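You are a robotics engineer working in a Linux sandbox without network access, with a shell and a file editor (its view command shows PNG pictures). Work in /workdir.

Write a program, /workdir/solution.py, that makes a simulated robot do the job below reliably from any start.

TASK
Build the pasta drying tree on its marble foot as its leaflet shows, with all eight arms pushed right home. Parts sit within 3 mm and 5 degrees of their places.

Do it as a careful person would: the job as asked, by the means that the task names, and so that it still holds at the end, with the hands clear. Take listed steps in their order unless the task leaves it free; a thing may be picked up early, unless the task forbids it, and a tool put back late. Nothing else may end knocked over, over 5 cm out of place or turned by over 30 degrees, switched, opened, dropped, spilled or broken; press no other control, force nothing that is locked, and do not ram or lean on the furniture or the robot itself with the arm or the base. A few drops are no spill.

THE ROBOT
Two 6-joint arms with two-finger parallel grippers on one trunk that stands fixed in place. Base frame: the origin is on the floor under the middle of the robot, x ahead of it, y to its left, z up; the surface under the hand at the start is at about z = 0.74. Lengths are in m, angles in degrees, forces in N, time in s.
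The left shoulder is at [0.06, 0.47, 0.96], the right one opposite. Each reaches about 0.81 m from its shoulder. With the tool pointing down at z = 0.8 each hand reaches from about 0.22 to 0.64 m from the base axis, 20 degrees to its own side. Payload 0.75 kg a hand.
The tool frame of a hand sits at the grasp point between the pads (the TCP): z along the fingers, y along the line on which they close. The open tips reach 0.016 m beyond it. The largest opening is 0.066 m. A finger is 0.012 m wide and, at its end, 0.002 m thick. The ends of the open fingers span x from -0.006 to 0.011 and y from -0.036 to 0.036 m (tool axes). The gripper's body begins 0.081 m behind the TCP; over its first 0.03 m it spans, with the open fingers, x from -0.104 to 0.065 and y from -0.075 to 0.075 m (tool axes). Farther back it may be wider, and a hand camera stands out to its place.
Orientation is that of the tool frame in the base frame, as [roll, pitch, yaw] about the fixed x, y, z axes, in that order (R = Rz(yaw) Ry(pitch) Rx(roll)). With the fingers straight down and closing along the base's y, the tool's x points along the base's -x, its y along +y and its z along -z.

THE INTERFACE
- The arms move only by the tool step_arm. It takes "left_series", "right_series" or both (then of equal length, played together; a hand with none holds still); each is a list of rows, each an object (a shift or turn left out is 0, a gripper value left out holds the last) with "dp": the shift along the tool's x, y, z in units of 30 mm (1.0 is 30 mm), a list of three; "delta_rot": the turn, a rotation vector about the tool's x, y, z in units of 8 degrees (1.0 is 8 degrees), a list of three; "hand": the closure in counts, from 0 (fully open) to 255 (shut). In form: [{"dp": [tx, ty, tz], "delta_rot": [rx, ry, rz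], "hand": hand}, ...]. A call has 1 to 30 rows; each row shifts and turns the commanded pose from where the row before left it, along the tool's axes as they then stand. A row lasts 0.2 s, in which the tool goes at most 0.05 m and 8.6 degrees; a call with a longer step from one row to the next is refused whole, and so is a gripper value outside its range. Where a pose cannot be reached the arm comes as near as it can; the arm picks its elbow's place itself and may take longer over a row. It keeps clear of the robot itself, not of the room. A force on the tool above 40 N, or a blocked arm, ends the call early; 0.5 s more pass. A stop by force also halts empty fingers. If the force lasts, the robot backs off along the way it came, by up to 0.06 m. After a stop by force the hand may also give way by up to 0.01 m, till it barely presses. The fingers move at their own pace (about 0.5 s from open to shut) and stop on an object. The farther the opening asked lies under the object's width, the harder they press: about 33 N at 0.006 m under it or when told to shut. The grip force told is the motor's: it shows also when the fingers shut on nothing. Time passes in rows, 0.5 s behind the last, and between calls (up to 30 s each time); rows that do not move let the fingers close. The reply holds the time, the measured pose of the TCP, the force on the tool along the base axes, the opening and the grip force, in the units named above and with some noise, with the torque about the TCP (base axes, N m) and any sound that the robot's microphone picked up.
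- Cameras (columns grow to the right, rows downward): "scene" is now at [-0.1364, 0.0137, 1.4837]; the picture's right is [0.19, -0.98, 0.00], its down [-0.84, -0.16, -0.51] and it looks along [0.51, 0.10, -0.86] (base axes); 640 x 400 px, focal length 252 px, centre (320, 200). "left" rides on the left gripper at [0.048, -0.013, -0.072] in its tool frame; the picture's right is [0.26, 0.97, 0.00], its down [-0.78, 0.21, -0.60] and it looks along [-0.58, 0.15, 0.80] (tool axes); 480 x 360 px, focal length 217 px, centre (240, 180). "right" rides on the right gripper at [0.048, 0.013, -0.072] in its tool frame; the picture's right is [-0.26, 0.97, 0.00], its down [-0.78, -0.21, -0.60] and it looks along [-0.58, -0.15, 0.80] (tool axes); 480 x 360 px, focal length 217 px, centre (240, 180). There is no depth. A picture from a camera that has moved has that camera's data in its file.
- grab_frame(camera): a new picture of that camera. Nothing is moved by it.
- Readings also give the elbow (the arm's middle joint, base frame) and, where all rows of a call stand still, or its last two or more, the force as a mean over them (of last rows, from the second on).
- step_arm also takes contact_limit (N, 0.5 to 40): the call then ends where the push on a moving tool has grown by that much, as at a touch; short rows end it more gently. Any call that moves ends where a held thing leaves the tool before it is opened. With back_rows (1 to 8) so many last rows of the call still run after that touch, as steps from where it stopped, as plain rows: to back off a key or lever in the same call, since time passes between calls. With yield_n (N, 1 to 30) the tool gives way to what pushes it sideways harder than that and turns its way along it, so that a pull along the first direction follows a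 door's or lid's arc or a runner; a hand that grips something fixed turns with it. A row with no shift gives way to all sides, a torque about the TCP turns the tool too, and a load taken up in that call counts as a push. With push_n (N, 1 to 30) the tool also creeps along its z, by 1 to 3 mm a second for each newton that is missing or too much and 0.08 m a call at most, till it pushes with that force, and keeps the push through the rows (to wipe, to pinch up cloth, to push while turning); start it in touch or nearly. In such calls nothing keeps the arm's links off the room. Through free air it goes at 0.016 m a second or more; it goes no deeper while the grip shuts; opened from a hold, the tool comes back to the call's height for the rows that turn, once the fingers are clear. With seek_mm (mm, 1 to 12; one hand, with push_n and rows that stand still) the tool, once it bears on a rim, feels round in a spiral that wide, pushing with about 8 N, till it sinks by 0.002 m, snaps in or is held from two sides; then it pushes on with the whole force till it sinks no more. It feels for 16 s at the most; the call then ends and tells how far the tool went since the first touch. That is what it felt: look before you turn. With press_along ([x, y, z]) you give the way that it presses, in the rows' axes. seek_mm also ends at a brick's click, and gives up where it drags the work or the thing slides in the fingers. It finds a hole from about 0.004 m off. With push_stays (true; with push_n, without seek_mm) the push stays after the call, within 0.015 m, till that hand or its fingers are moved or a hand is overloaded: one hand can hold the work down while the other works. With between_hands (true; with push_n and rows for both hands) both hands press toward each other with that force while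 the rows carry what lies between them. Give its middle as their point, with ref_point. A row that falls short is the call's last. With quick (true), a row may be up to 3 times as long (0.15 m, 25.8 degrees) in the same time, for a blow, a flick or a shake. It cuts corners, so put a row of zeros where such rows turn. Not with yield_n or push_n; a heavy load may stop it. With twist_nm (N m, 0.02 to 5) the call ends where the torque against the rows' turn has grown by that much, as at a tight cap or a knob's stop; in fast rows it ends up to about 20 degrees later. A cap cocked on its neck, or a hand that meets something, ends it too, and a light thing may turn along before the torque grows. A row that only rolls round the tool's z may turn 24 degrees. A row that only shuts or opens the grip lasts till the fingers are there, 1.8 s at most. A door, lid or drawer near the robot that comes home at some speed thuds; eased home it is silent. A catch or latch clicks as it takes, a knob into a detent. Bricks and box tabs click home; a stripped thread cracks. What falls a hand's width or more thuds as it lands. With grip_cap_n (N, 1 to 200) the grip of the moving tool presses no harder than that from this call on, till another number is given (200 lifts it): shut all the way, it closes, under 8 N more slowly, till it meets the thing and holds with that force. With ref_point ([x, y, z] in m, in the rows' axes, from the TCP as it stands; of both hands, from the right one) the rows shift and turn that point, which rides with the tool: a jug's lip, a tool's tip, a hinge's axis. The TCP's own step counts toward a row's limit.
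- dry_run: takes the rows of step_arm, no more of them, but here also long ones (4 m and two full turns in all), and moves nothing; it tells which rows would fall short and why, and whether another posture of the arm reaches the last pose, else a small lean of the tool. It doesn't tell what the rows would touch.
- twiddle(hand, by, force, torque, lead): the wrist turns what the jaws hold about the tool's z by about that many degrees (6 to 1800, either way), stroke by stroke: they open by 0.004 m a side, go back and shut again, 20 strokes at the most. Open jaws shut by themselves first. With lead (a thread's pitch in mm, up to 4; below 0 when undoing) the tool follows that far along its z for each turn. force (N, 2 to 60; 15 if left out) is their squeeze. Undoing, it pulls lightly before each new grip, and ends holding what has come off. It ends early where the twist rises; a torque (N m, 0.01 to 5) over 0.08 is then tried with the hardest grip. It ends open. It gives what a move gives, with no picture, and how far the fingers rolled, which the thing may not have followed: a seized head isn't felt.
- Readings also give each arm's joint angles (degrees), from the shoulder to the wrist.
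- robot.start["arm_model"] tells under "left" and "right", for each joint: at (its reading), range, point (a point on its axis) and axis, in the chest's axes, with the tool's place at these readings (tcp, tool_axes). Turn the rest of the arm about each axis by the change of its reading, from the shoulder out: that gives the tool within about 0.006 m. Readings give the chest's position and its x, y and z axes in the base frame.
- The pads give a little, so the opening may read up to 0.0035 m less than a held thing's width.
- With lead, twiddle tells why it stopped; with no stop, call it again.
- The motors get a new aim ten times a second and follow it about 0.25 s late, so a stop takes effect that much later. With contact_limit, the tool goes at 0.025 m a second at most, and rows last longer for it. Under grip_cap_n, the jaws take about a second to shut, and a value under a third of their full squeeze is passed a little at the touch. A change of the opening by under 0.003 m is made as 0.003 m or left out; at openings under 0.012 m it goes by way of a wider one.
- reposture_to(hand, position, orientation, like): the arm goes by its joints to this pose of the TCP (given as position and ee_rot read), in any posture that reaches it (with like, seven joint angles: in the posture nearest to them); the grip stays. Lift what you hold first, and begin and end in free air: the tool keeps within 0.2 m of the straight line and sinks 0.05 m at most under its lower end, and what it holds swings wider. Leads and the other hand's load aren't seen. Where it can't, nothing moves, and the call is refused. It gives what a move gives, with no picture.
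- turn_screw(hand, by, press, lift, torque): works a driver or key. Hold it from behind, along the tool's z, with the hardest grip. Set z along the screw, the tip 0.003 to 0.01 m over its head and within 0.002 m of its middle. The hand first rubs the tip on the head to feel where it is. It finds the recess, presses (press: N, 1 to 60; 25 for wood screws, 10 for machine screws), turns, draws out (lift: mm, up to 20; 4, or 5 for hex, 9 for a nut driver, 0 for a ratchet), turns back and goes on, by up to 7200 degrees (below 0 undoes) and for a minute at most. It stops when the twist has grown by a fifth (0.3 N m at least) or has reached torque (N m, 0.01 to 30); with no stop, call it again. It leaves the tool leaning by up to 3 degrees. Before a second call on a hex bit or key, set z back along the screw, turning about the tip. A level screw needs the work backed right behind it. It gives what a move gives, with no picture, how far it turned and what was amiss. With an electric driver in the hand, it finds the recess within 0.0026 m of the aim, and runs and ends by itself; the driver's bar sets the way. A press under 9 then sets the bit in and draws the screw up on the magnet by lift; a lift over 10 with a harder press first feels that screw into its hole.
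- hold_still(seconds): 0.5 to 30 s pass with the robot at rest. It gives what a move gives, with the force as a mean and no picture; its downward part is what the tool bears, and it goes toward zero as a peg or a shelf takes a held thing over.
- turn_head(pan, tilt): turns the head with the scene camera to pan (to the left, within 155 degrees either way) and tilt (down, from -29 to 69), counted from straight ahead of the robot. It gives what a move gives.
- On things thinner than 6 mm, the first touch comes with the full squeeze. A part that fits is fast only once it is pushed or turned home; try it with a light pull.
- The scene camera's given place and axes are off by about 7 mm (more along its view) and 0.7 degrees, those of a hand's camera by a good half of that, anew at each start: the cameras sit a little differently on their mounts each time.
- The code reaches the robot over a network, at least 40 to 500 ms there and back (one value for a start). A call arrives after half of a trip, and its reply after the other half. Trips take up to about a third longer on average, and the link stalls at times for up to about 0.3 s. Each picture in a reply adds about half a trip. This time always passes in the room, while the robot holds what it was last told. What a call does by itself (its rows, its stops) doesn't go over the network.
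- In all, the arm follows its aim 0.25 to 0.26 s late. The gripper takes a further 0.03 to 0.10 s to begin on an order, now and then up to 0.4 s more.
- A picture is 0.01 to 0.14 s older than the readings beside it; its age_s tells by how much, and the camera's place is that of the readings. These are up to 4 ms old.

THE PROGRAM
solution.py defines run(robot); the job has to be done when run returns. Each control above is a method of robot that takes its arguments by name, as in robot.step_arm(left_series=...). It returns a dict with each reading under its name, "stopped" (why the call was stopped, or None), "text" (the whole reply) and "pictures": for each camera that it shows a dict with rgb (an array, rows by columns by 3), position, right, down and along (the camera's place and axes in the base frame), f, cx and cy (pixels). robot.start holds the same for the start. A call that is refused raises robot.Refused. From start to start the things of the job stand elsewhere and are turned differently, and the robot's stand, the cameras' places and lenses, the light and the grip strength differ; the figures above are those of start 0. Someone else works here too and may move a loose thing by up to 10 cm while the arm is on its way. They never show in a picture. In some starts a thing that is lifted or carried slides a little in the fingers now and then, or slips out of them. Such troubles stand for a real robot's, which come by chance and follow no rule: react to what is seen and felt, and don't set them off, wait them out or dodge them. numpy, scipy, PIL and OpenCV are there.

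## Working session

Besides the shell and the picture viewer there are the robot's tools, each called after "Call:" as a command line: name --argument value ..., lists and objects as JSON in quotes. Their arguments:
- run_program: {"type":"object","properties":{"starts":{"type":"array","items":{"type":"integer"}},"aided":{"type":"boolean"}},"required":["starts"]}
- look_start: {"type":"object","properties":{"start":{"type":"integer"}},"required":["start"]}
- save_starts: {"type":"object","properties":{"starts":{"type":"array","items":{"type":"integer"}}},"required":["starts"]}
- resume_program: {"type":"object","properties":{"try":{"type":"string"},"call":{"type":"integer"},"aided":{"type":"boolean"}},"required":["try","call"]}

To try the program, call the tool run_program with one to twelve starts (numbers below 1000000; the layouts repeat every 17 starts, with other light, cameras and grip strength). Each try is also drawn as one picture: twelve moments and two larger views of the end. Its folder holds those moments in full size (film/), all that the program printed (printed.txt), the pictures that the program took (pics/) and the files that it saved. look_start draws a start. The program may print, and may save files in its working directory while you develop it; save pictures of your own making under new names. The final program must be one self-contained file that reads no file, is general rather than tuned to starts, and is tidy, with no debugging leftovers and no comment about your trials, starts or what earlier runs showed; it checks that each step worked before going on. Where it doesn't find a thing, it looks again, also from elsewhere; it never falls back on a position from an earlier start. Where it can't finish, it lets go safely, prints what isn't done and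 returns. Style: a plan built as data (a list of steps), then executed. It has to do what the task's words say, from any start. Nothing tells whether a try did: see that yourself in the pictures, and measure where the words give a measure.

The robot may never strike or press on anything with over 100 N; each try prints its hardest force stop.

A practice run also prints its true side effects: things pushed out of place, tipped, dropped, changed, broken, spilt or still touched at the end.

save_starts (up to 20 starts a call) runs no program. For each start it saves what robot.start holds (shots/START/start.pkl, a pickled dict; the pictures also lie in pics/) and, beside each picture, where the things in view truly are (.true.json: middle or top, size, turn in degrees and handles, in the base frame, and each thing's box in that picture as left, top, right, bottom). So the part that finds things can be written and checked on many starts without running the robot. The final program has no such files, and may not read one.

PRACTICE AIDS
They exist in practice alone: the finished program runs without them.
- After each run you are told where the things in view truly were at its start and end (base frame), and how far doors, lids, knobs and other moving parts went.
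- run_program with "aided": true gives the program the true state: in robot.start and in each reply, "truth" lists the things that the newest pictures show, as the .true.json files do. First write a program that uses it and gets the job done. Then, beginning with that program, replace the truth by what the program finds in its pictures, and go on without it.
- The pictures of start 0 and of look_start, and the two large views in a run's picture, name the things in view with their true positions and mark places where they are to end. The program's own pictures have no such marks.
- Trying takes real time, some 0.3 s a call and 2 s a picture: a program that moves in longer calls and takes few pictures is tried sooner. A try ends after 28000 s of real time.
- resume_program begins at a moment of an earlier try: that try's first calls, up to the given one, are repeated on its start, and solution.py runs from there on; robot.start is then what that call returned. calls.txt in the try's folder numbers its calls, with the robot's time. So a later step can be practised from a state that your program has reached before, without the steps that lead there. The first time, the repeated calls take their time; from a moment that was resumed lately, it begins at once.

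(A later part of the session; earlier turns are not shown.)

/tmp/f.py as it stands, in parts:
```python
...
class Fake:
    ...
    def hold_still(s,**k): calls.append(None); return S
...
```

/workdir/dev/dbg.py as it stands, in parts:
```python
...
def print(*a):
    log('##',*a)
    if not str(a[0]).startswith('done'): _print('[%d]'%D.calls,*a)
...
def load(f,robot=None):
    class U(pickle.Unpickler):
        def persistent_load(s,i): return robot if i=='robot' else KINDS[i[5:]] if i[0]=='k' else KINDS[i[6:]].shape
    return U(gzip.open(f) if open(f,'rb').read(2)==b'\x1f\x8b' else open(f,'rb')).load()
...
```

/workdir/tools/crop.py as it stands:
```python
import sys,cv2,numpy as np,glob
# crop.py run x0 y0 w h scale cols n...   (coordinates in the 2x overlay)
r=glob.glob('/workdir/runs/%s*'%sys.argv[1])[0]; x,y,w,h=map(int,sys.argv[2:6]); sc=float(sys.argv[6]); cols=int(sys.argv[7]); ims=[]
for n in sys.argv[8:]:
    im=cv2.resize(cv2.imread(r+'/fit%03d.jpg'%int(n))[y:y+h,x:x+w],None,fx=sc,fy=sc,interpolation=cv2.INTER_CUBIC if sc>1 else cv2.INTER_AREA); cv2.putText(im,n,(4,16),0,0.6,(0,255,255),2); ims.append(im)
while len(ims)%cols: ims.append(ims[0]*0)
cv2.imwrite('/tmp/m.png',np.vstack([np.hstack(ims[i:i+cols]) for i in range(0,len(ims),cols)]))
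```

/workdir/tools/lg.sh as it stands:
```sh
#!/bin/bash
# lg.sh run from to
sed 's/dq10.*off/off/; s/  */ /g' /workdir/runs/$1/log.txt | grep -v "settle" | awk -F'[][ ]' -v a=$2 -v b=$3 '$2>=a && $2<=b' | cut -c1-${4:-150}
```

View /tmp/m.png

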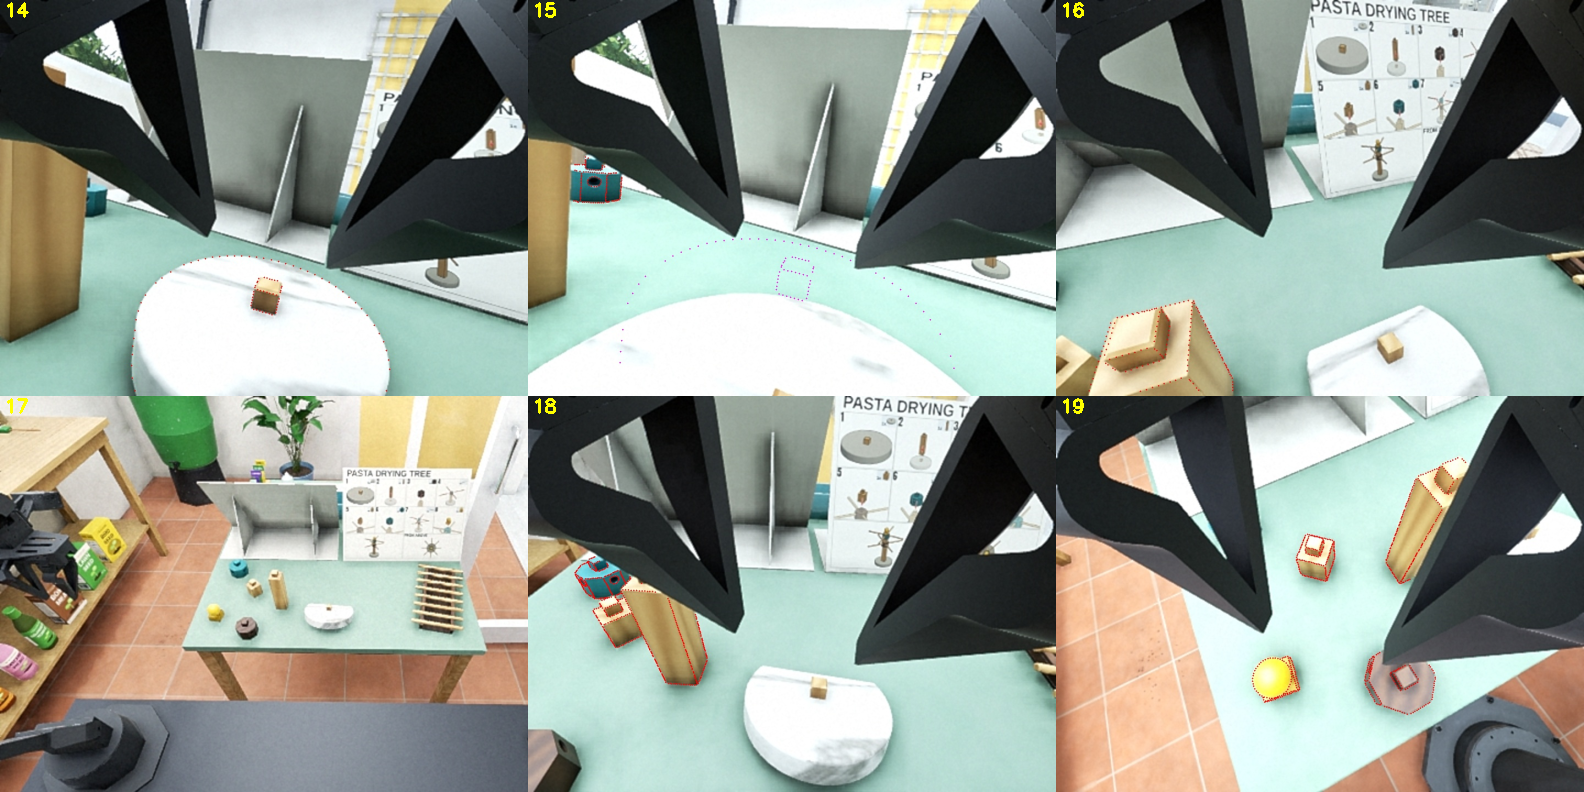

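```bash
cd /workdir; grep -v "^\[" runs/038_start214/printed.txt | head -30; sed -n 40,50p runs/038_start214/calls.txt | cut -c1-250; tools/lg.sh 038_start214 70 130 200 | grep -v "track.*OK"
```

```text
40 93.4 s step_arm
41 95.9 s step_arm
42 96.0 s grab_frame
43 97.6 s step_arm
44 104.7 s step_arm
45 110.3 s step_arm
46 110.5 s grab_frame
47 112.7 s step_arm
48 112.8 s grab_frame
49 118.2 s step_arm
50 118.4 s grab_frame
[71 167s] pic 26 right
[73 171s] pic 27 right
[75 176s] pic 28 right
[75 176s] ## trouble (bring the foot within reach): the foot is not to be found
[78 186s] pic 29 left
[80 191s] pic 30 scene
[82 195s] pic 31 left
[84 199s] pic 32 left
[86 202s] pic 33 left
[88 206s] pic 34 left
[90 211s] pic 35 left
[92 215s] pic 36 left
[92 215s] track arm 5 NO 0.52/182 0.49/157 [ 702.5 -305. 761. ]
[94 219s] pic 37 left
[97 230s] pic 38 right
[99 233s] pic 39 right
[101 237s] pic 40 right
[103 241s] pic 41 right
[103 241s] ## trouble (bring the foot within reach): the foot is not to be found
[106 251s] pic 42 left
[108 256s] pic 43 scene
[110 261s] pic 44 left
[112 265s] pic 45 left
[114 269s] pic 46 left
[116 272s] pic 47 left
[118 277s] pic 48 left
[120 282s] pic 49 left
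[122 286s] pic 50 left
[125 296s] pic 51 right
[127 300s] pic 52 right
[127 300s] track arm 5 NO 0.51/152 0.51/152 [ 688.9 -305.9 761. ]
[129 303s] pic 53 right
```

```bash
cd /workdir; cat runs/038_start214/printed.txt | cut -c1-300 | head -40; ls runs/038_start214 | grep -v -E "state|\.pkl|dbg|pic" | head -20; cat dev/hooks.py 2>/dev/null | head -5; ls dev tools
```

```text
[48] trouble (bring the foot within reach): the foot was not seen where it should be
[75] trouble (bring the foot within reach): the foot is not to be found
[103] trouble (bring the foot within reach): the foot is not to be found
[131] trouble (bring the foot within reach): the foot is not to be found
[159] trouble (bring the foot within reach): the foot is not to be found
[187] trouble (bring the foot within reach): the foot is not to be found
[215] trouble (bring the foot within reach): the foot is not to be found
[243] trouble (bring the foot within reach): the foot is not to be found
[271] trouble (bring the foot within reach): the foot is not to be found
[299] trouble (bring the foot within reach): the foot is not to be found
[300] not done: bring the foot within reach
[300] calls 300 pics 132 cpu 109
calls.txt
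film
film.png
fit001.jpg
fit002.jpg
fit003.jpg
fit004.jpg
fit005.jpg
fit006.jpg
fit007.jpg
fit008.jpg
fit009.jpg
fit010.jpg
fit011.jpg
fit012.jpg
fit013.jpg
fit014.jpg
fit015.jpg
fit016.jpg
fit017.jpg
dev:
__pycache__
bench_find.py
bench_load.py
bench_tumble.py
common.py
cover.py
data.py
dbg.py
dims.py
drops.py
drv.py
e1.py
e10.py
e2.py
e3.py
e4.py
e5.py
e6.py
e7.py
e8.py
e9.py
fake.py
fuzz.py
kin.py
load.py
models.py
src_024
vis.py

tools:
before.sh
bt.py
crop.py
ed.py
exp.sh
ins.py
lg.sh
mont.py
```

```bash
cd /workdir; ls runs/038_start214 | grep -v -E "^fit|^state" | head -20; ls runs/038_start214/film | head -20; cat dev/dbg.py
```

```text
calls.txt
film
film.png
log.txt
pic001.pkl
pic002.pkl
pic003.pkl
pic004.pkl
pic005.pkl
pic006.pkl
pic007.pkl
pic008.pkl
pic009.pkl
pic010.pkl
pic011.pkl
pic012.pkl
pic013.pkl
pic014.pkl
pic015.pkl
pic016.pkl
00_0s.png
01_50s.png
02_73s.png
03_118s.png
04_153s.png
05_215s.png
06_272s.png
07_371s.png
08_453s.png
09_595s.png
10_662s.png
11_750s.png


# development hooks, appended to the program for experiments
import json, pickle, os, sys, time, traceback
np.set_printoptions(precision=1, suppress=True, linewidth=200)
NAMES={'marble foot':'foot','tall column':'column','dark hub':'dark hub','short spacer':'spacer','teal hub':'teal hub','ball finial':'finial'}
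def mmdeg(x): return np.r_[x[:3]/MM,x[3:]/DEG]
class D:
    calls=0; t=0; n=0; reply={}; truth=[]; view=None; cell=None; out=None; resume=None; stop_after=None; fits=[]
def log(*a):
    if D.out is None: D.out=open('log.txt','w')
    _print('[%d %.0fs]'%(D.calls,D.t),*a,file=D.out,flush=True)
_print=print
def print(*a):
    log('##',*a)
    if not str(a[0]).startswith('done'): _print('[%d]'%D.calls,*a)
class Proxy:
    def __init__(s,r): s.r=r; s.start=r.start; s.Refused=r.Refused
    def __getattr__(s,name):
        f=getattr(s.r,name)
        def call(**k):
            try: r=f(**k)
            except s.Refused as e: D.calls+=1; log('REFUSED',name,e); raise
            D.calls+=1; D.t=r.get('t',D.t); D.reply=r
            if name=='grab_frame' and 'truth' in r: D.truth=r['truth']; json.dump(D.truth,open('truth%03d.json'%(D.n+1),'w'))
            x=[l[:200] for l in r['text'].split('\n') if not l.startswith(('left_','right_','left joints','right joints','chest','head','t:','truth')) and 'stops so far' not in l]
            if x and name!='grab_frame': log('   TEXT',name,x)
            return r
        return call
def wrap_method(cls,name,after=None,before=None):
    f=getattr(cls,name)
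    def g(s,*a,**k):
        m=before(s,*a,**k) if before else None
        r=f(s,*a,**k)
        if after: after(s,r,m,*a,**k)
        return r
    setattr(cls,name,g)
def flush_view():
    v=D.view
    if v is None: return
    im=cv2.resize(v.rgb[:,:,::-1],None,fx=2,fy=2,interpolation=cv2.INTER_CUBIC)
    for px,col in v.marks:
        for p in px: cv2.circle(im,tuple(int(x) for x in np.round((p+0.5)*2-0.5)),1,col,-1)
    cv2.imwrite('fit%03d.jpg'%v.n,im if v.camera is D.cell.head else im[::-1,::-1]); D.view=None
def new_view(s,v,m,*a):
    flush_view(); D.n+=1; v.n=D.n; v.marks=[]; D.view=v; dump((s,v.rgb,v.f,v.centre,v.free,v.camera),'pic%03d.pkl'%D.n); log(' pic',v.n,a[0].side if a else 'scene')
wrap_method(Cell,'picture',new_view); wrap_method(Cell,'overview',new_view)
wrap_method(Sight,'best_fit',lambda s,r,m,*a,**k:D.fits.append(r))
def pre_track(s,view,part,*a): D.fits=[]; return s.belief.relative(part,view.camera)[0] if part.parent else None
def post_track(s,r,m,view,part,*a):
    a=a and a[0] is not None and np.shape(a[0])==(4,4)
    if not D.fits or D.fits[0].count<5 and not r: return
    if a and not r and D.fits[0].share<0.6: return
    T=s.belief.relative(part,view.camera)[0] if part.parent else D.fits[-1].T
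    if not r and a: T=D.fits[-1].T
    view.marks.append((view.edges(part.shape,T,s.blockers(view,part))[1],(0,0,255) if r else (255,0,255)))
    R=view.camera.world()[:3,:3]
    log('    ','ident' if a else 'track',part.name,'OK' if r else 'NO',' '.join('%.2f/%d'%(f.share,f.count) for f in D.fits),mmdeg(np.kron(np.eye(2),R)@gap(T,m)) if m is not None and r else carry(view.camera.world(),T[:3,3])/MM)
wrap_method(Sight,'track',post_track,pre_track); wrap_method(Sight,'identify',post_track,pre_track)
wrap_method(Sight,'reconsider',lambda s,r,m,v,p:log('     reconsider',p.name,mmdeg(gap(inverse(m)@p.T,np.eye(4)))) if not np.allclose(m,p.T) else None,lambda s,v,p:p.T)
wrap_method(Cell,'calibrate',lambda s,r,m,a:log('  calibrate',a.side,r,a.camera.T[:3,3]/MM))
def F(arm): return np.array(D.reply.get(arm.side+'_ft_force',[0,0,0]))
wrap_method(Arm,'settle',lambda s,r,m,T,tip=np.eye(4),within=0:log('   settle',s.side,D.calls-m,mmdeg(gap(s.pose@tip,T))),lambda s,*a,**k:D.calls)
def post_push(s,r,m,poses,tip):
    q=s.joints_for(poses[-1]@inverse(tip)); p=s.load
    log('   push' if len(poses)<3 else '   rock',s.side,mmdeg(gap(s.pose@tip,poses[-1])),'F',F(s),'other',(s.cell.other(s).pose[:3,3]-m)/MM,'dq10',np.round(10*(s.linkage.read-q)).astype(int),s.way.astype(int),'off',p.offset()[:3,3]/MM if p.host else '')
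wrap_method(Arm,'push',post_push,lambda s,*a:s.cell.other(s).pose[:3,3])
wrap_method(Handler,'grasp',lambda s,r,m,arm,part,g,*a,**k:log('  GRASPED',arm.side,part.name,a,'w %.1f'%(arm.width/MM),'tilt %.0f'%(180-slope_of(arm.pose)),mmdeg(gap(part.T,inverse(g))),'q',arm.linkage.read.round(0)))
wrap_method(Handler,'press',lambda s,r,m,arm,*a:log('  PRESSED',arm.load.name,mmdeg(gap(arm.load.offset(),np.eye(4)))))
def truths():
    T={NAMES.get(t['name'],t['name']):t for t in D.truth}; out=[]
    for n in NAMES.values():
        if n in T and (n=='foot' or T[n]['centre'][2]>0.82): out.append('%s %s y%.0f t%.0f'%(n,[round(x*1000) for x in T[n]['centre']],T[n]['yaw'],T[n]['tilt']))
    for t in D.truth:
        if t['name']=='drying arm' and t['centre'][2]>0.88:
            h=T.get('dark hub' if t['centre'][2]<0.96 else 'teal hub')
            if h: out.append('d%.0f'%(103-1000*np.hypot(*(np.array(h['centre'])-t['centre'])[:2])))
    return ' | '.join(out)
wrap_method(Handler,'proud',lambda s,r,m,arm,part:log('  PROUD',part.name,'%.1f'%(r/MM),mmdeg(gap(part.offset(),np.eye(4))),truths()))
wrap_method(Builder,'turn',lambda s,r,m,hub,d,*a:log('  TURNED %.0f'%d,'%.1f'%wrap(heading(hub.world()[:3,0])-m),'F',F(s.left),s.foot.at/MM),lambda s,hub,d,*a:heading(hub.world()[:3,0]))
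wrap_method(Cell,'confirm',lambda s,r,m,arm,part,*a:log('     truth',truths()) if part.host and D.truth else None)
wrap_method(Builder,'best_workplace',lambda s,r,m,*a:log('  workplace',r/MM,'foot',s.foot.at/MM,'table',np.array([s.table.front,*s.table.backs])/MM))
wrap_method(Handler,'set_down',None,lambda s,arm,T:log('  SET DOWN',arm.load.name,T[:3,3]/MM))
D.arms=0.4; D.way=[]; D.drop=0; D.late=10; D.armed=None; D.rng=None; D.dropped=set()
def pre_travel(s,arm,T):
    p=arm.load
    if D.rng is None: D.rng=np.random.default_rng(int(abs(s.robot.start['left_position'][0])*1e6))
    if D.drop and p and not p.host and p is not s.foot and p.name not in D.dropped:
        D.dropped.add(p.name)
        if D.rng.random()<D.drop*(D.arms if p.is_arm else 1): D.armed=arm
wrap_method(Cell,'travel',lambda s,r,m,arm,T:log('   settle travel',arm.side,mmdeg(gap(arm.pose,T))),pre_travel)
_play=Arm.play
def let_fall(s,rows,k):
    rows=[dict(r) for r in rows[:k+3]]; rows[k]['hand']=int(max(0,255*(1-(s.width+0.012)/0.066)))
    s.cell.take(s.robot.step_arm(**{s.side+'_series':rows+[{},{}]})); log('  DROPPED',s.load.name,k,s.load.at/MM); s.reset(s.command(s.linkage.read))
    part=s.load; s.load=None; part.lose(); s.grip(part.opening); raise Trouble(f'the {part.name} was let fall')
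def play(s,rows):
    if D.armed is s and len(rows)>8:
        D.armed=None; let_fall(s,rows,int(D.rng.integers(0,min(len(rows)-3,D.late))))
    _play(s,rows)
Arm.play=play
import types
_m=sys.modules['sol']=types.ModuleType('sol')
for _n,_c in list(globals().items()):
    if isinstance(_c,type) and _c.__module__==__name__: _c.__module__='sol'; setattr(_m,_n,_c)
import gzip
class Pk(pickle.Pickler):
    def persistent_id(s,o):
        if isinstance(o,Proxy): return 'robot'
        for n,k in KINDS.items():
            if o is k: return 'kind:'+n
            if o is k.shape: return 'shape:'+n
def dump(o,f):
    with gzip.open(f,'wb',1) as h: Pk(h).dump(o)
def load(f,robot=None):
    class U(pickle.Unpickler):
        def persistent_load(s,i): return robot if i=='robot' else KINDS[i[5:]] if i[0]=='k' else KINDS[i[6:]].shape
    return U(gzip.open(f) if open(f,'rb').read(2)==b'\x1f\x8b' else open(f,'rb')).load()
def snapshot(b,finished): dump((b,[s.words for s in finished]),'state%04d.pkl'%D.calls)
def run(robot):
    robot=Proxy(robot); t0=time.process_time()
    builder, finished, failures = Builder(robot), set(), Counter()
    if D.resume:
        builder,f=load(D.resume,robot); finished={s for k,s in enumerate(PLAN) if s.words in f or k in f}; builder.robot=robot; D.calls=int(D.resume[-8:-4])
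        for a in builder.arms: a.robot=robot; a.__dict__.setdefault('gripped',a.width)
        for p in builder.parts.values(): p.kind=KINDS['arm' if p.is_arm else p.name]; p.shape=p.kind.shape; p.__dict__.setdefault('misses',0); p.__dict__.setdefault('absences',0); p.__dict__.setdefault('presses',0); p.__dict__.setdefault('origin',None); p.__dict__.setdefault('sought',False)
    D.cell=builder
    try:
        while True:
            open_steps = [step for step in PLAN if step not in finished or not holds(builder, step)]
            if not open_steps or failures[open_steps[0]] >= TRIES or sum(failures.values())>=MAXFAIL: break
            step = open_steps[0]; snapshot(builder,finished)
            try:
                if PLAN.index(step) in D.way:
                    D.way.remove(PLAN.index(step)); away=level(D.rng.uniform(-70,70))*0.12
                    log('FORCED WAY',away/MM,builder.make_way(types.SimpleNamespace(at=builder.foot.at+away)),builder.foot.at/MM)
                step.action(builder, *step.arguments); finished.add(step); print("done:", step.words)
                if D.stop_after==PLAN.index(step): break
            except Trouble as trouble:
                failures[step] += 1; print(f"trouble ({step.words}): {trouble}")
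        builder.withdraw()
        for step in open_steps[:1]: print("not done:", step.words)
    except Exception: print(traceback.format_exc()[-900:])
    flush_view(); print('calls',D.calls,'pics',D.n,'cpu %.0f'%(time.process_time()-t0))
MAXFAIL=10
```

View /workdir/runs/038_start214/film.png

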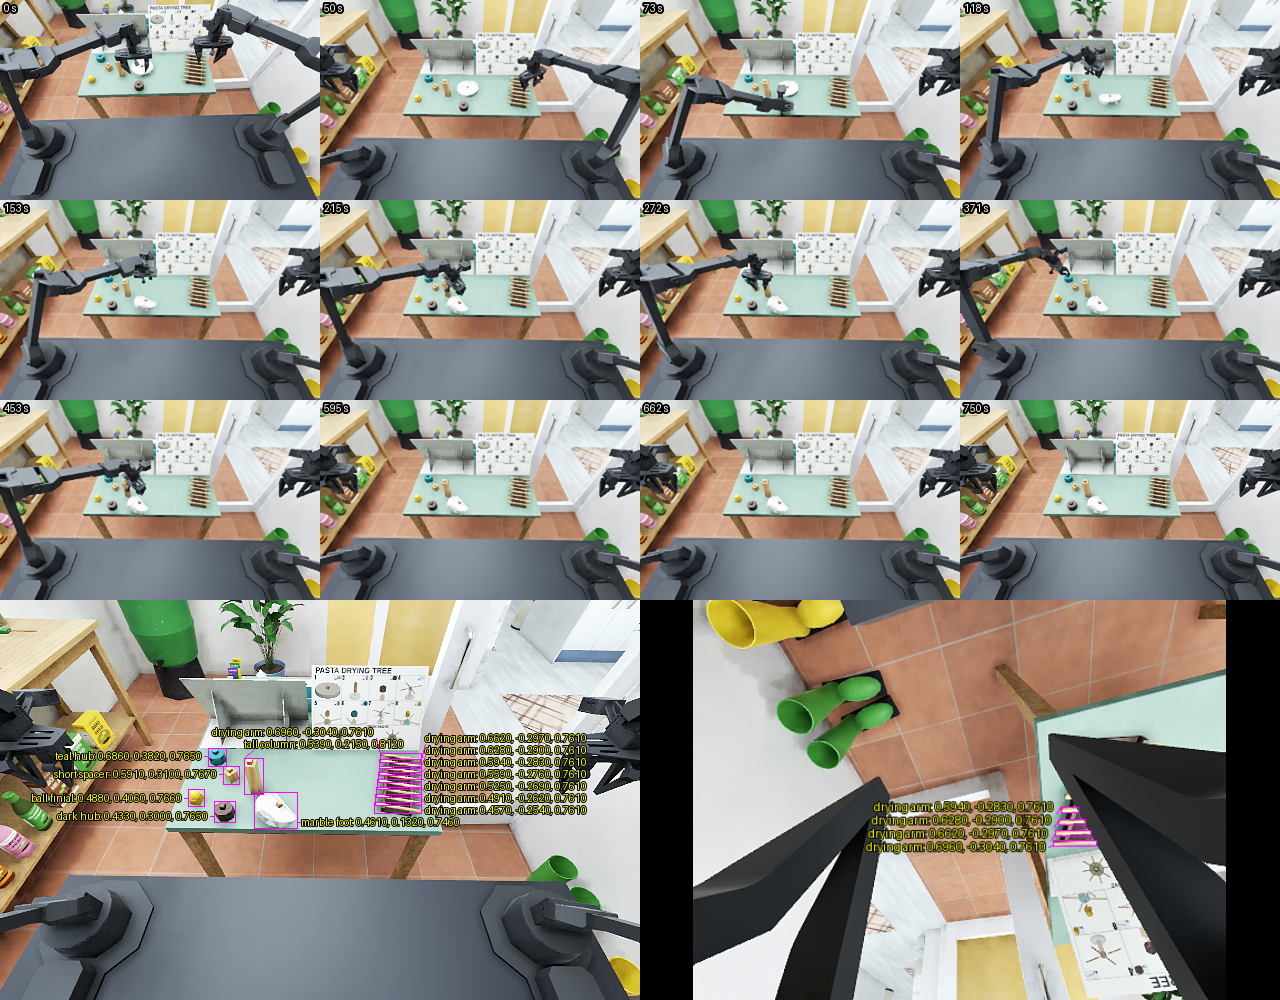

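```bash
cd /workdir; python - <<'E'
import json,glob
for n in list(range(12,30))+[60,100,130]:
    try: T=json.load(open('runs/038_start214/truth%03d.json'%n))
    except Exception as e: continue
    for t in T:
        if 'foot' in t['name']: print(n,t['centre'],t['yaw'],t['tilt'])
E
grep -n "settle" runs/038_start214/log.txt | sed -n 1,30p | cut -c1-160 | awk -F'[][ ]' '$2>=43 && $2<=50'
for s in 212 213 215; do echo == $s; tools/lg.sh 038_start$s 20 75 200 | grep -E "foot|workplace|TEXT" | head -30; done
```

```text
12 [0.592, 0.084, 0.76] 7.0 0
13 [0.592, 0.084, 0.76] 7.0 0
14 [0.592, 0.084, 0.76] 7.0 0
15 [0.518, 0.061, 0.758] 4.0 0
16 [0.519, 0.064, 0.746] 0.0 21
17 [0.512, 0.067, 0.746] -5.0 21
18 [0.506, 0.07, 0.746] -9.0 21
19 [0.501, 0.073, 0.746] -12.0 21
20 [0.497, 0.076, 0.746] -15.0 21
21 [0.493, 0.079, 0.746] -18.0 21
22 [0.488, 0.084, 0.746] -22.0 21
23 [0.483, 0.088, 0.746] -25.0 21
24 [0.479, 0.092, 0.746] -29.0 21
25 [0.471, 0.104, 0.746] -37.0 21
26 [0.468, 0.109, 0.746] -41.0 21
27 [0.466, 0.113, 0.746] -43.0 21
28 [0.463, 0.12, 0.746] -47.0 21
29 [0.46, 0.132, 0.746] -53.0 22
60 [0.461, 0.132, 0.746] -52.0 22
100 [0.461, 0.132, 0.746] -52.0 22
130 [0.461, 0.132, 0.746] -52.0 22
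81:[45 110s]    settle travel left [-1.2 -0.2  0.4  0.1  0.1  0.1]
84:[47 113s]    settle left 1 [-0.9  0.9  0.1  0.  -0.1 -0.1]
89:[48 113s]    settle travel right [ 0.5 -0.5  0.1 -0.1 -0.2  0.1]
90:[49 118s]    settle travel left [ 0.2 -0.6  2.8 -0.3 -0.1 -0.3]
== 212
[29 80s] track foot OK 0.82/126 [11.7 7.2 4.1 0.1 -0.4 0.2]
[29 80s] workplace [340. -60. 740.] foot [ 387.5 -127.2 740. ] table [225. 605. 610.]
[60 143s] track foot OK 0.96/85 [ 1. 0.9 -0. -0. -0.1 -0.1]
== 213
[20 55s] track foot OK 0.92/121 [14.1 5.4 1.8 0.2 -0.5 0.3]
[20 55s] workplace [430. 0. 740.] foot [ 532.2 -203.5 740. ] table [335. 710. 710.]
[57 144s] workplace [430. 0. 740.] foot [ 532.2 -203.1 740. ] table [335. 710. 710.]
[61 157s] track foot OK 1.00/93 [ 0.5 -2. 1.4 0. -0.5 -0. ]
[61 157s] track foot OK 1.00/93 [-0. -0. 0. 0. -0.1 -1.3]
[61 157s] reconsider foot [-0.1 -0. -0. 0. -0. 0.6]
[63 160s] track foot OK 1.00/87 [-0.3 0.2 -0.2 -0. 0. -0.3]
[67 169s] GRASPED right foot () w 15.8 tilt 35 [ 1.1 0. -0.2 0. -0. 0. ] q [ 22. 38. 96. 51. 31. -88.]
[69 178s] TEXT step_arm ['stopped in row 6 (right hand): the held thing left the tool; the commanded pose is now the measured one']
[71 181s] ## trouble (bring the foot within reach): the foot slipped in the right hand
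[73 186s] ident foot OK 0.94/114 [451.7 -62.9 740. ]
[73 186s] workplace [430. 0. 740.] foot [451.7 -62.9 740. ] table [335. 710. 710.]
[75 193s] track foot OK 1.00/92 [ 0.5 0.2 0.6 0.2 -0.2 -0.8]
[75 193s] track foot OK 1.00/92 [ 0. -0. 0. 0. -0. -1.9]
[75 193s] reconsider foot [-0.1 0. 0. 0. -0. -0.3]
== 215
[28 87s] track foot OK 0.97/124 [-11.9 -4. -0.1 0.1 0.2 1. ]
[28 87s] workplace [390. -30. 740.] foot [414.6 -76. 740. ] table [280. 660. 650.]
[45 127s] workplace [390. -30. 740.] foot [414.6 -76. 740. ] table [280. 660. 650.]
[50 143s] track foot NO 0.98/96 0.98/96 [414.6 -76. 740. ]
[50 143s] ident foot OK 0.65/91 [419.8 -66.7 740. ]
[50 143s] ## trouble (bring the foot within reach): the foot was not seen where it should be
[50 143s] workplace [420. -10. 740.] foot [419.8 -66.7 740. ] table [280. 660. 650.]
[71 192s] track foot OK 0.96/91 [ 4.4 -17.2 2. -0.2 -0.2 4.3]
[74 197s] track foot OK 1.00/85 [ 0.2 -0.3 -0. 0. 0. 1.2]
```

```bash
cd /workdir; cat > solution.py <<'E'
def run(robot):
    for k in range(6):
        r=robot.grab_frame(camera='scene')
        print(r.get('t'),[ (t['centre'],t['yaw'],t['tilt']) for t in r['truth'] if 'foot' in t['name']])
        robot.hold_still(seconds=1.5)
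E
tools/lg.sh 038_start212 40 110 200 | grep -E "foot|workplace|TEXT" | head -30
```

```text
[60 143s] track foot OK 0.96/85 [ 1. 0.9 -0. -0. -0.1 -0.1]
[79 181s] workplace [370. -40. 740.] foot [ 387.2 -126.7 740. ] table [225. 605. 610.]
[102 230s] track foot OK 1.00/92 [-1.2 -0.4 0.3 -0.1 -0.1 0.1]
[104 232s] track foot OK 1.00/85 [-0. 0.4 -0. -0. -0. 0.1]
[104 232s] track foot OK 1.00/85 [-0. 0. 0. -0. -0. 0.2]
[104 232s] reconsider foot [ 0. 0. 0. -0. 0. 0.2]
[107 238s] GRASPED left foot () w 15.9 tilt 35 [ 1. -0. 1.2 -0. 0.1 0. ] q [-62. 57. 58. 0. 30. 2.]
[108 243s] TEXT step_arm ['stopped in row 17 (left hand): the held thing left the tool; the commanded pose is now the measured one']
[110 246s] ## trouble (bring the foot within reach): the foot slipped in the left hand
```

Call:
resume_program --try "038_start214" --call 47 --aided true

```text
start 214: the program ran to its end; ended at 127 s after 12 calls; force stops 0; side effects: none; picture: runs/039_start214/film.png
truly, at the start (base frame, m): marble foot middle [0.592, 0.084, 0.76], turned 7.0 degrees; tall column middle [0.539, 0.215, 0.812], turned -3.0 degrees; dark hub middle [0.43, 0.099, 0.765], turned -98.0 degrees; short spacer middle [0.591, 0.31, 0.767], turned -44.0 degrees; teal hub middle [0.686, 0.382, 0.765], turned 150.0 degrees; ball finial middle [0.488, 0.406, 0.766], turned 172.0 degrees; drying arm middle [0.457, -0.254, 0.761], turned 0.0 degrees; drying arm middle [0.491, -0.262, 0.761], turned 0.0 degrees; drying arm middle [0.525, -0.269, 0.761], turned 0.0 degrees; drying arm middle [0.559, -0.276, 0.761], turned 0.0 degrees; drying arm middle [0.594, -0.283, 0.761], turned 0.0 degrees; drying arm middle [0.628, -0.29, 0.761], turned 0.0 degrees; drying arm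 middle [0.662, -0.297, 0.761], turned 0.0 degrees; drying arm middle [0.696, -0.304, 0.761], turned 0.0 degrees; arm rest middle [0.577, -0.279, 0.75], turned -102.0 degrees
truly, at the end (base frame, m): marble foot middle [0.509, 0.069, 0.746], turned -7.0 degrees; tall column middle [0.539, 0.215, 0.812], turned -3.0 degrees; dark hub middle [0.433, 0.3, 0.765], turned -180.0 degrees; short spacer middle [0.591, 0.31, 0.767], turned -44.0 degrees; teal hub middle [0.686, 0.382, 0.765], turned 150.0 degrees; drying arm middle [0.457, -0.254, 0.761], turned 0.0 degrees; drying arm middle [0.491, -0.262, 0.761], turned 0.0 degrees; drying arm middle [0.525, -0.269, 0.761], turned 0.0 degrees; drying arm middle [0.559, -0.276, 0.761], turned 0.0 degrees; drying arm middle [0.594, -0.283, 0.761], turned 0.0 degrees; drying arm middle [0.628, -0.29, 0.761], turned 0.0 degrees; drying arm middle [0.662, -0.297, 0.761], turned 0.0 degrees; drying arm middle [0.696, -0.304, 0.761], turned 0.0 degrees; leaflet middle [0.851, 0.26, 0.873], turned 90.0 degrees; arm rest middle [0.577, -0.279, 0.75], turned -102.0 degrees; leaflet middle [0.851, -0.179, 0.873], turned -89.0 degrees
None [([0.518, 0.061, 0.758], 4.0, 0)]
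None [([0.524, 0.062, 0.746], 3.0, 21)]
None [([0.521, 0.063, 0.746], 1.0, 21)]
None [([0.518, 0.064, 0.746], -1.0, 21)]
None [([0.515, 0.066, 0.746], -3.0, 21)]
None [([0.512, 0.067, 0.746], -5.0, 21)]
```

```bash
cd /workdir; for s in 212 213 215 216 217 218 219 220 221 222 227; do echo == $s; cut -c1-170 runs/038_start$s/printed.txt | head -40; done
```

```text
== 212
[58] trouble (make room for the tree): the teal hub was let fall
[110] trouble (bring the foot within reach): the foot slipped in the left hand
[206] trouble (push arm 1 of 4 home in the dark hub): the arm 8 was let fall
[272] trouble (push arm 2 of 4 home in the dark hub): the arm 7 was let fall
[691] calls 691 pics 158 cpu 121
== 213
[71] trouble (bring the foot within reach): the foot slipped in the right hand
[90] trouble (bring the foot within reach): the foot was not seen where it should be
[226] trouble (push arm 2 of 4 home in the dark hub): the arm 7 was let fall
[437] trouble (push arm 1 of 4 home in the teal hub): the arm 4 was let fall
[610] trouble (push arm 4 of 4 home in the teal hub): the arm 3 does not go into its fit
[679] calls 679 pics 155 cpu 101
== 215
[50] trouble (bring the foot within reach): the foot was not seen where it should be
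[163] trouble (push arm 1 of 4 home in the dark hub): the arm 1 slipped in the right hand
[198] trouble (push arm 1 of 4 home in the dark hub): the arm 1 does not go into its fit
[219] trouble (push arm 1 of 4 home in the dark hub): the arm 1 does not go into its fit
[234] trouble (push arm 1 of 4 home in the dark hub): the arm 1 does not go into its fit
[252] trouble (push arm 1 of 4 home in the dark hub): the arm 1 does not go into its fit
[755] calls 755 pics 169 cpu 119
== 216
[51] trouble (make room for the tree): the spacer was not seen where it should be
[105] trouble (make room for the tree): the finial was let fall
[418] trouble (push arm 4 of 4 home in the dark hub): the arm 5 was let fall
[715] calls 715 pics 172 cpu 120
== 217
[26] trouble (make room for the tree): the spacer was not seen where it should be
[193] trouble (push arm 2 of 4 home in the dark hub): the arm 8 was let fall
[521] trouble (push arm 3 of 4 home in the teal hub): the arm 1 was let fall
[642] calls 642 pics 142 cpu 100
== 218
[83] trouble (make room for the tree): the teal hub slipped in the left hand
[204] trouble (push arm 1 of 4 home in the dark hub): the arm 2 was let fall
[398] trouble (push arm 4 of 4 home in the dark hub): the right arm can't reach a pose
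[406] trouble (push arm 4 of 4 home in the dark hub): the arm 2 lay awkwardly in the hand
[604] trouble (push arm 2 of 4 home in the teal hub): the arm 7 does not go into its fit
[717] trouble (push arm 4 of 4 home in the teal hub): the arm 8 is not to be found
[747] trouble (push arm 4 of 4 home in the teal hub): the arm 8 is not to be found
[777] trouble (push arm 4 of 4 home in the teal hub): the arm 8 is not to be found
[807] trouble (push arm 4 of 4 home in the teal hub): the arm 8 is not to be found
[837] trouble (push arm 4 of 4 home in the teal hub): the arm 8 is not to be found
[867] trouble (push arm 4 of 4 home in the teal hub): the arm 8 is not to be found
[897] trouble (push arm 4 of 4 home in the teal hub): the arm 8 is not to be found
[927] trouble (push arm 4 of 4 home in the teal hub): the arm 8 is not to be found
[957] trouble (push arm 4 of 4 home in the teal hub): the arm 8 is not to be found
[987] trouble (push arm 4 of 4 home in the teal hub): the arm 8 is not to be found
[992] not done: push arm 4 of 4 home in the teal hub
[992] calls 992 pics 336 cpu 1019
== 219
[118] trouble (put the dark hub on the column): the dark hub is turned another way
[217] trouble (push arm 2 of 4 home in the dark hub): the arm 7 was let fall
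[266] trouble (push arm 2 of 4 home in the dark hub): the arm 7 does not go into its fit
[285] trouble (push arm 2 of 4 home in the dark hub): the arm 7 does not go into its fit
[302] trouble (push arm 2 of 4 home in the dark hub): the arm 7 does not go into its fit
[315] trouble (push arm 2 of 4 home in the dark hub): the arm 7 does not go into its fit
[528] trouble (push arm 1 of 4 home in the teal hub): the arm 4 was let fall
[587] trouble (push arm 2 of 4 home in the teal hub): the arm 2 was let fall
[698] trouble (push arm 4 of 4 home in the teal hub): the right arm was stopped
[702] trouble (push arm 4 of 4 home in the teal hub): the right arm was stopped
[738] trouble (push arm 4 of 4 home in the teal hub): the arm 1 does not go into its fit
[741] trouble (push arm 4 of 4 home in the teal hub): the arm 1 slipped in the right hand
[749] trouble (push arm 4 of 4 home in the teal hub): the right arm was stopped
[771] trouble (push arm 4 of 4 home in the teal hub): the right arm was held up on its way
[782] trouble (push arm 4 of 4 home in the teal hub): the arm 1 was not seen where it should be
[803] trouble (push arm 4 of 4 home in the teal hub): the right arm was held up on its way
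[816] trouble (push arm 4 of 4 home in the teal hub): the teal hub slipped in the left hand
[823] trouble (push arm 4 of 4 home in the teal hub): the teal hub was not seen where it should be
[825] trouble (put the teal hub on the spacer): the left arm was held up on its way
[856] trouble (put the teal hub on the spacer): the teal hub is not to be found
[857] not done: put the teal hub on the spacer
[857] calls 857 pics 224 cpu 386
== 220
[24] trouble (make room for the tree): the spacer was not seen where it should be
[278] trouble (push arm 4 of 4 home in the dark hub): the arm 3 was let fall
[354] trouble (put the teal hub on the spacer): the left arm was stopped
[541] trouble (push arm 4 of 4 home in the teal hub): the arm 2 was let fall
[607] trouble (put the finial on the teal hub): the finial does not go into its fit
[625] calls 625 pics 143 cpu 89
== 221
[186] trouble (push arm 2 of 4 home in the dark hub): the arm 5 was let fall
[247] trouble (push arm 3 of 4 home in the dark hub): the arm 4 was let fall
[489] trouble (push arm 3 of 4 home in the teal hub): the arm 2 was let fall
[606] calls 606 pics 139 cpu 92
== 222
[96] trouble (put the dark hub on the column): the dark hub is turned another way
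[290] trouble (push arm 4 of 4 home in the dark hub): the arm 4 was let fall
[333] trouble (put the spacer on the dark hub): the spacer was not seen where it should be
[535] trouble (push arm 3 of 4 home in the teal hub): the arm 5 is not quite home
[582] trouble (push arm 4 of 4 home in the teal hub): the arm 2 was let fall
[659] calls 659 pics 146 cpu 101
== 227
[506] trouble (push arm 4 of 4 home in the teal hub): the arm 8 was let fall
[583] calls 583 pics 129 cpu 82
```

```bash
cd /workdir; tools/lg.sh 038_start215 150 300 170 | grep -v -E "track (dark hub|foot|column|spacer|teal hub|finial) OK"
```

```text
[150 346s] pic 38 left
[154 359s] pic 39 right
[154 359s] track arm 1 OK 0.99/151 0.86/154 [-8.7 2.8 -0.9 -0.3 0.1 2.5]
[156 362s] pic 40 right
[156 362s] track arm 1 OK 0.74/140 0.78/139 [-2. -0.9 -0.8 -0.1 -0.4 -0.1]
[156 362s] track arm 1 OK 0.82/131 [-0.1 -0.2 -0.2 0. 0. -0. ]
[156 362s] reconsider arm 1 [ 0. 0.1 17.6 0.2 -0. 0. ]
[159 368s] GRASPED right arm 1 (0,) w 8.5 tilt 34 [-0.5 -0.1 8.3 -0.1 -0.7 -0.2] q [ 55. 41. 94. -24. 79. 152.]
[161 374s] TEXT step_arm ['stopped in row 8 (right hand): the held thing left the tool; the commanded pose is now the measured one']
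[163 376s] ## trouble (push arm 1 of 4 home in the dark hub): the arm 1 slipped in the right hand
[165 383s] pic 41 right
[165 383s] track arm 2 OK 0.99/170 [-4.1 2.6 -1.6 0.4 0.5 -0.4]
[165 383s] track arm 3 OK 0.96/135 [ 0. 0.1 0.5 0.2 -0.1 -0.5]
[165 383s] track arm 4 OK 1.00/175 [-0.5 0.1 0.5 0. -0.1 -0.2]
[165 383s] track arm 6 OK 0.86/90 [ 0. 0.2 0.7 -0.1 -0.2 0. ]
[165 383s] track arm 8 OK 0.98/106 [ 0.1 0.1 0.1 0.1 -0. -0.2]
[165 383s] ident arm 1 OK 1.00/147 [ 341.2 -201.8 768.2]
[167 393s] pic 42 right
[167 393s] track arm 1 OK 1.00/158 [-0.7 0.8 0.3 2.5 -3.3 1.8]
[169 399s] pic 43 right
[169 399s] track arm 1 OK 1.00/177 [-1.6 0.4 -2.7 -0.3 -0.3 -0.5]
[171 406s] pic 44 right
[171 406s] track arm 1 OK 0.95/147 [ 3.9 -3.1 -2.1 0. -3.7 1.3]
[173 409s] pic 45 right
[173 409s] track arm 1 OK 0.94/132 [-0.2 1.5 -0.4 0.6 -0.4 0.3]
[176 416s] GRASPED right arm 1 (0,) w 8.5 tilt 22 [0.8 0. 1.5 0.1 0.1 0.1] q [ 33. 18. 131. 41. 24. -99.]
[180 426s] pic 46 left
[181 426s] pic 47 right
[181 426s] track arm 1 OK 0.90/42 0.90/41 [-0.8 -0.6 -2.3 1.7 -2.4 0. ]
[181 426s] track column NO 0.68/120 0.68/120 [421.2 -9.8 766.8]
[183 431s] pic 48 left
[183 431s] track arm 1 OK 0.94/36 0.46/39 [-5.5 -0.7 -5.6 -1.8 2.4 0.2]
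[188 440s] pic 49 right
[188 440s] track arm 1 OK 0.74/82 0.96/80 [ 2.2 0.8 2.6 2.3 -3.6 -0.4]
[188 440s] track foot NO 0.57/58 0.58/55 [418. -9.9 741. ]
[188 440s] track dark hub NO 0.47/36 0.47/36 [421.4 -12.5 897.1]
[190 442s] pic 50 right
[190 442s] track arm 1 OK 0.95/81 0.98/83 [ 0.3 0.2 -0.3 0. -0.1 0. ]
[190 442s] track foot NO 0.64/57 0.63/57 [420.3 -12.6 740.9]
[190 442s] track dark hub NO 0.37/60 0.37/60 [421.4 -12.8 897.1]
[195 452s] push right [-5.1 -1.7 -7.7 -0.5 1.2 -0.4] F [-18.5 -25.1 -2.6] other [6.1 4.3 0.9] off [ 7.5 -4.4 28.6]
[196 457s] rock right [-4.8 -1.7 -4.5 -0.5 0.9 -0.2] F [-10.8 -17.8 -0.4] other [ 0. -0.7 0.1] off [ 4. -3.9 28.1]
[198 460s] ## trouble (push arm 1 of 4 home in the dark hub): the arm 1 does not go into its fit
[200 462s] pic 51 left
[201 462s] pic 52 right
[201 462s] track arm 1 OK 0.53/45 0.93/59 [-1.3 -0.8 7.1 5. -6.8 0.1]
[203 468s] pic 53 left
[203 468s] track arm 1 NO 0.37/54 0.35/54 [343.3 -66.3 961.5]
[207 474s] pic 54 left
[207 474s] track arm 1 OK 0.92/63 0.92/63 [ 0.9 0.3 -1.6 -0.7 0.9 -0.2]
[210 479s] pic 55 right
[210 479s] track arm 1 OK 0.50/105 0.87/109 [-0.2 0. 1.1 2.5 -4. 0.5]
[210 479s] track dark hub NO 0.39/72 0.39/72 [421. -14. 897.3]
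[212 482s] pic 56 right
[212 482s] track arm 1 OK 0.89/109 0.89/107 [-0. 0. 0. 0.1 0.1 0. ]
[212 482s] track dark hub NO 0.38/91 0.38/91 [421.1 -14.2 897.2]
[216 490s] push right [-7.3 -2.9 -7.4 -0.7 1.2 -0.1] F [-18.1 -24.2 -3.2] other [3.5 2.3 0.6] off [ 6.4 -2.8 27.6]
[217 494s] rock right [-5.4 -3.3 -6.3 -0.5 0.7 -0.1] F [-13.7 -20.5 -1.7] other [0.8 0.3 0.3] off [ 6.1 -1.7 27.1]
[219 497s] ## trouble (push arm 1 of 4 home in the dark hub): the arm 1 does not go into its fit
[221 499s] pic 57 left
[222 499s] pic 58 right
[222 499s] track arm 1 OK 0.60/65 0.86/65 [-0.6 -0.8 2.8 2.9 -4.3 -0.2]
[222 499s] track dark hub NO 0.33/21 0.33/21 [420.4 -15.4 897.4]
[224 505s] pic 59 left
[224 505s] track arm 1 OK 0.71/49 0.71/49 [ 0.1 -0.1 1.3 -0.3 0.4 -0.1]
[229 512s] pic 60 right
[229 512s] track arm 1 OK 0.82/121 0.88/121 [ 0. 0.4 0.4 0.4 -0.5 0.3]
[229 512s] track dark hub NO 0.93/104 0.93/104 [419.2 -16. 897.2]
[231 517s] push right [-5.1 -1.8 -1.9 -0.3 0.7 -0.4] F [-17.1 -22.1 -3. ] other [3.8 2.9 0. ] off [ 1.1 -4. 26. ]
[232 522s] rock right [-4.2 -2.1 -2.5 -0.3 0.5 -0.1] F [-14.8 -22. -3.3] other [ 0.2 -0. 0.2] off [ 2.3 -2.9 25.5]
[234 525s] ## trouble (push arm 1 of 4 home in the dark hub): the arm 1 does not go into its fit
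[236 527s] pic 61 left
[237 527s] pic 62 right
[237 527s] track arm 1 OK 0.84/77 0.92/74 [-0.9 -0.4 -0.2 0.2 -0. 0. ]
[237 527s] track column NO 0.76/25 0.76/25 [418.2 -18.2 767.3]
[239 532s] pic 63 left
[239 532s] track arm 1 OK 0.86/56 0.78/55 [ 2.2 0.5 4.7 0.2 -0.3 -0.1]
[245 542s] pic 64 right
[245 542s] track arm 1 OK 0.81/121 0.96/126 [-0.4 -0.1 -0.2 1.3 -1.9 0.3]
[249 550s] push right [-5.2 -1.4 -3.5 -0.6 0.5 -0.2] F [-15.2 -20.5 -2.4] other [ 2.9 2.3 -0.3] off [ 3.7 -0.2 24.8]
[250 554s] rock right [-4.3 -1.2 -4.7 -0.6 0.6 -0.1] F [-14.1 -21.6 -3.2] other [ 0.5 -0. -0.1] off [ 4.6 -0.2 24.3]
[252 557s] ## trouble (push arm 1 of 4 home in the dark hub): the arm 1 does not go into its fit
[252 557s] SET DOWN arm 1 [ 340.5 -220.5 768.5]
[254 563s] pic 65 right
[254 563s] track arm 1 OK 0.93/127 0.91/124 [-0.7 -0.9 5.6 0.3 0.3 -0.3]
[256 568s] push right [-0.9 -0.4 -0.9 -0.4 0.3 0.2] F [0.3 0.9 6.4] other [0. 0. 0.] off 
[260 574s] pic 66 right
[260 574s] track arm 1 OK 0.97/174 [ 0.3 2.3 0.4 -2.2 1. -0.7]
[262 577s] pic 67 right
[262 577s] track arm 1 OK 1.00/142 [-0.4 -0.5 1.2 -0.6 -1.6 0.6]
[264 583s] pic 68 right
[264 583s] track arm 1 OK 1.00/178 [-0.1 -0.4 -0.5 -0.4 -0.8 -0.3]
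[266 590s] pic 69 right
[266 590s] track arm 1 OK 0.97/151 [ 1.2 -0.8 -0. -0.2 0.1 0.3]
[266 590s] track arm 1 OK 1.00/152 [ 0. 0.3 -0.2 0.2 -1.1 0.4]
[266 590s] reconsider arm 1 [ 0.2 -0. 3.3 -0.1 0.3 1.2]
[268 593s] pic 70 right
[268 593s] track arm 1 OK 1.00/142 [-0.1 0.2 -1.1 0.4 0.1 0. ]
[274 605s] GRASPED right arm 1 (0,) w 8.5 tilt 19 [ 1.8 0. -1.5 0. 0.2 0. ] q [ 32. 19. 128. 32. 27. -86.]
[277 614s] pic 71 left
[278 614s] pic 72 right
[278 614s] track arm 1 OK 0.94/52 0.96/52 [ 2.5 1.6 -2.5 1.4 -1.9 -0.1]
[280 619s] pic 73 left
[280 619s] track arm 1 OK 0.76/51 0.41/44 [ 3.7 0.4 -5.1 -1.5 2.4 -0.5]
[286 629s] pic 74 right
[286 629s] track arm 1 OK 0.88/81 0.91/82 [0.2 0.1 0.6 0.1 0.1 0.1]
[286 629s] track dark hub NO 0.62/34 0.62/34 [417.4 -18. 896.7]
[291 638s] push right [-0.4 -0.5 0.2 -0.1 0.1 -0. ] F [ -7.3 -13.9 -0.1] other [ 1.5 1.5 -0.3] off [-1. 0.4 18.7]
[292 640s] push right [ 0.6 -0.4 -0.3 -0.2 0.1 0. ] F [ -7.7 -12.5 -1.2] other [-0.3 -0.3 0.1] off [-0.2 0.9 11.4]
[293 642s] push right [-2.1 -0.7 -1.8 0.2 0.4 -0.3] F [-12.8 -20. 0.5] other [ 2.1 1.5 -0.1] off [ 1.1 -0.9 2.4]
[294 647s] rock right [-1.7 -0.7 -1.1 0.1 0.4 -0.3] F [-11.6 -13.8 3. ] other [0.4 0.1 0.1] off [ 0.6 -1. 2.4]
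[295 647s] pic 75 right
[295 647s] track arm 1 OK 0.92/65 0.92/73 [-0.2 -0.4 0.2 0.3 -0.5 -0.2]
[295 647s] track dark hub NO 0.71/31 0.71/31 [421.3 -15.3 896.5]
[296 649s] push right [-4.3 -2. -2.3 0. 0.8 -0.4] F [-16.7 -22.3 2. ] other [ 1.5 1.2 -0.1] off [ 1.3 -1.4 2.6]
[297 654s] rock right [-3.1 -2.6 -2.5 -0.2 0.5 -0.4] F [-13.3 -17.7 1.2] other [0.6 0.2 0.5] off [ 2.1 -0.3 2.5]
[298 655s] push right [-5.4 -3.1 -2. -0.3 0.8 -0.4] F [-20. -26.6 2.3] other [1.6 1.1 0.2] off [ 1.6 -1.2 2.7]
[299 660s] rock right [-4.4 -3.6 -1.6 -0. 0.7 -0.6] F [-16.1 -23.4 1.1] other [0.5 0.1 0.3] off [ 1.5 -0.9 2.5]
[300 660s] pic 76 right
[300 660s] track arm 1 OK 0.90/69 0.89/76 [-0.4 -0.4 0.2 0.5 -0.7 -0.2]
[300 660s] PRESSED arm 1 [ 1.8 -1. 3.1 1.1 -0.2 -0.7]
```

```bash
cd /workdir; python tools/crop.py 038_start215 0 0 960 720 0.55 3 47 48 49 50 54 56 60 63 64
```

```text
(no output)
```

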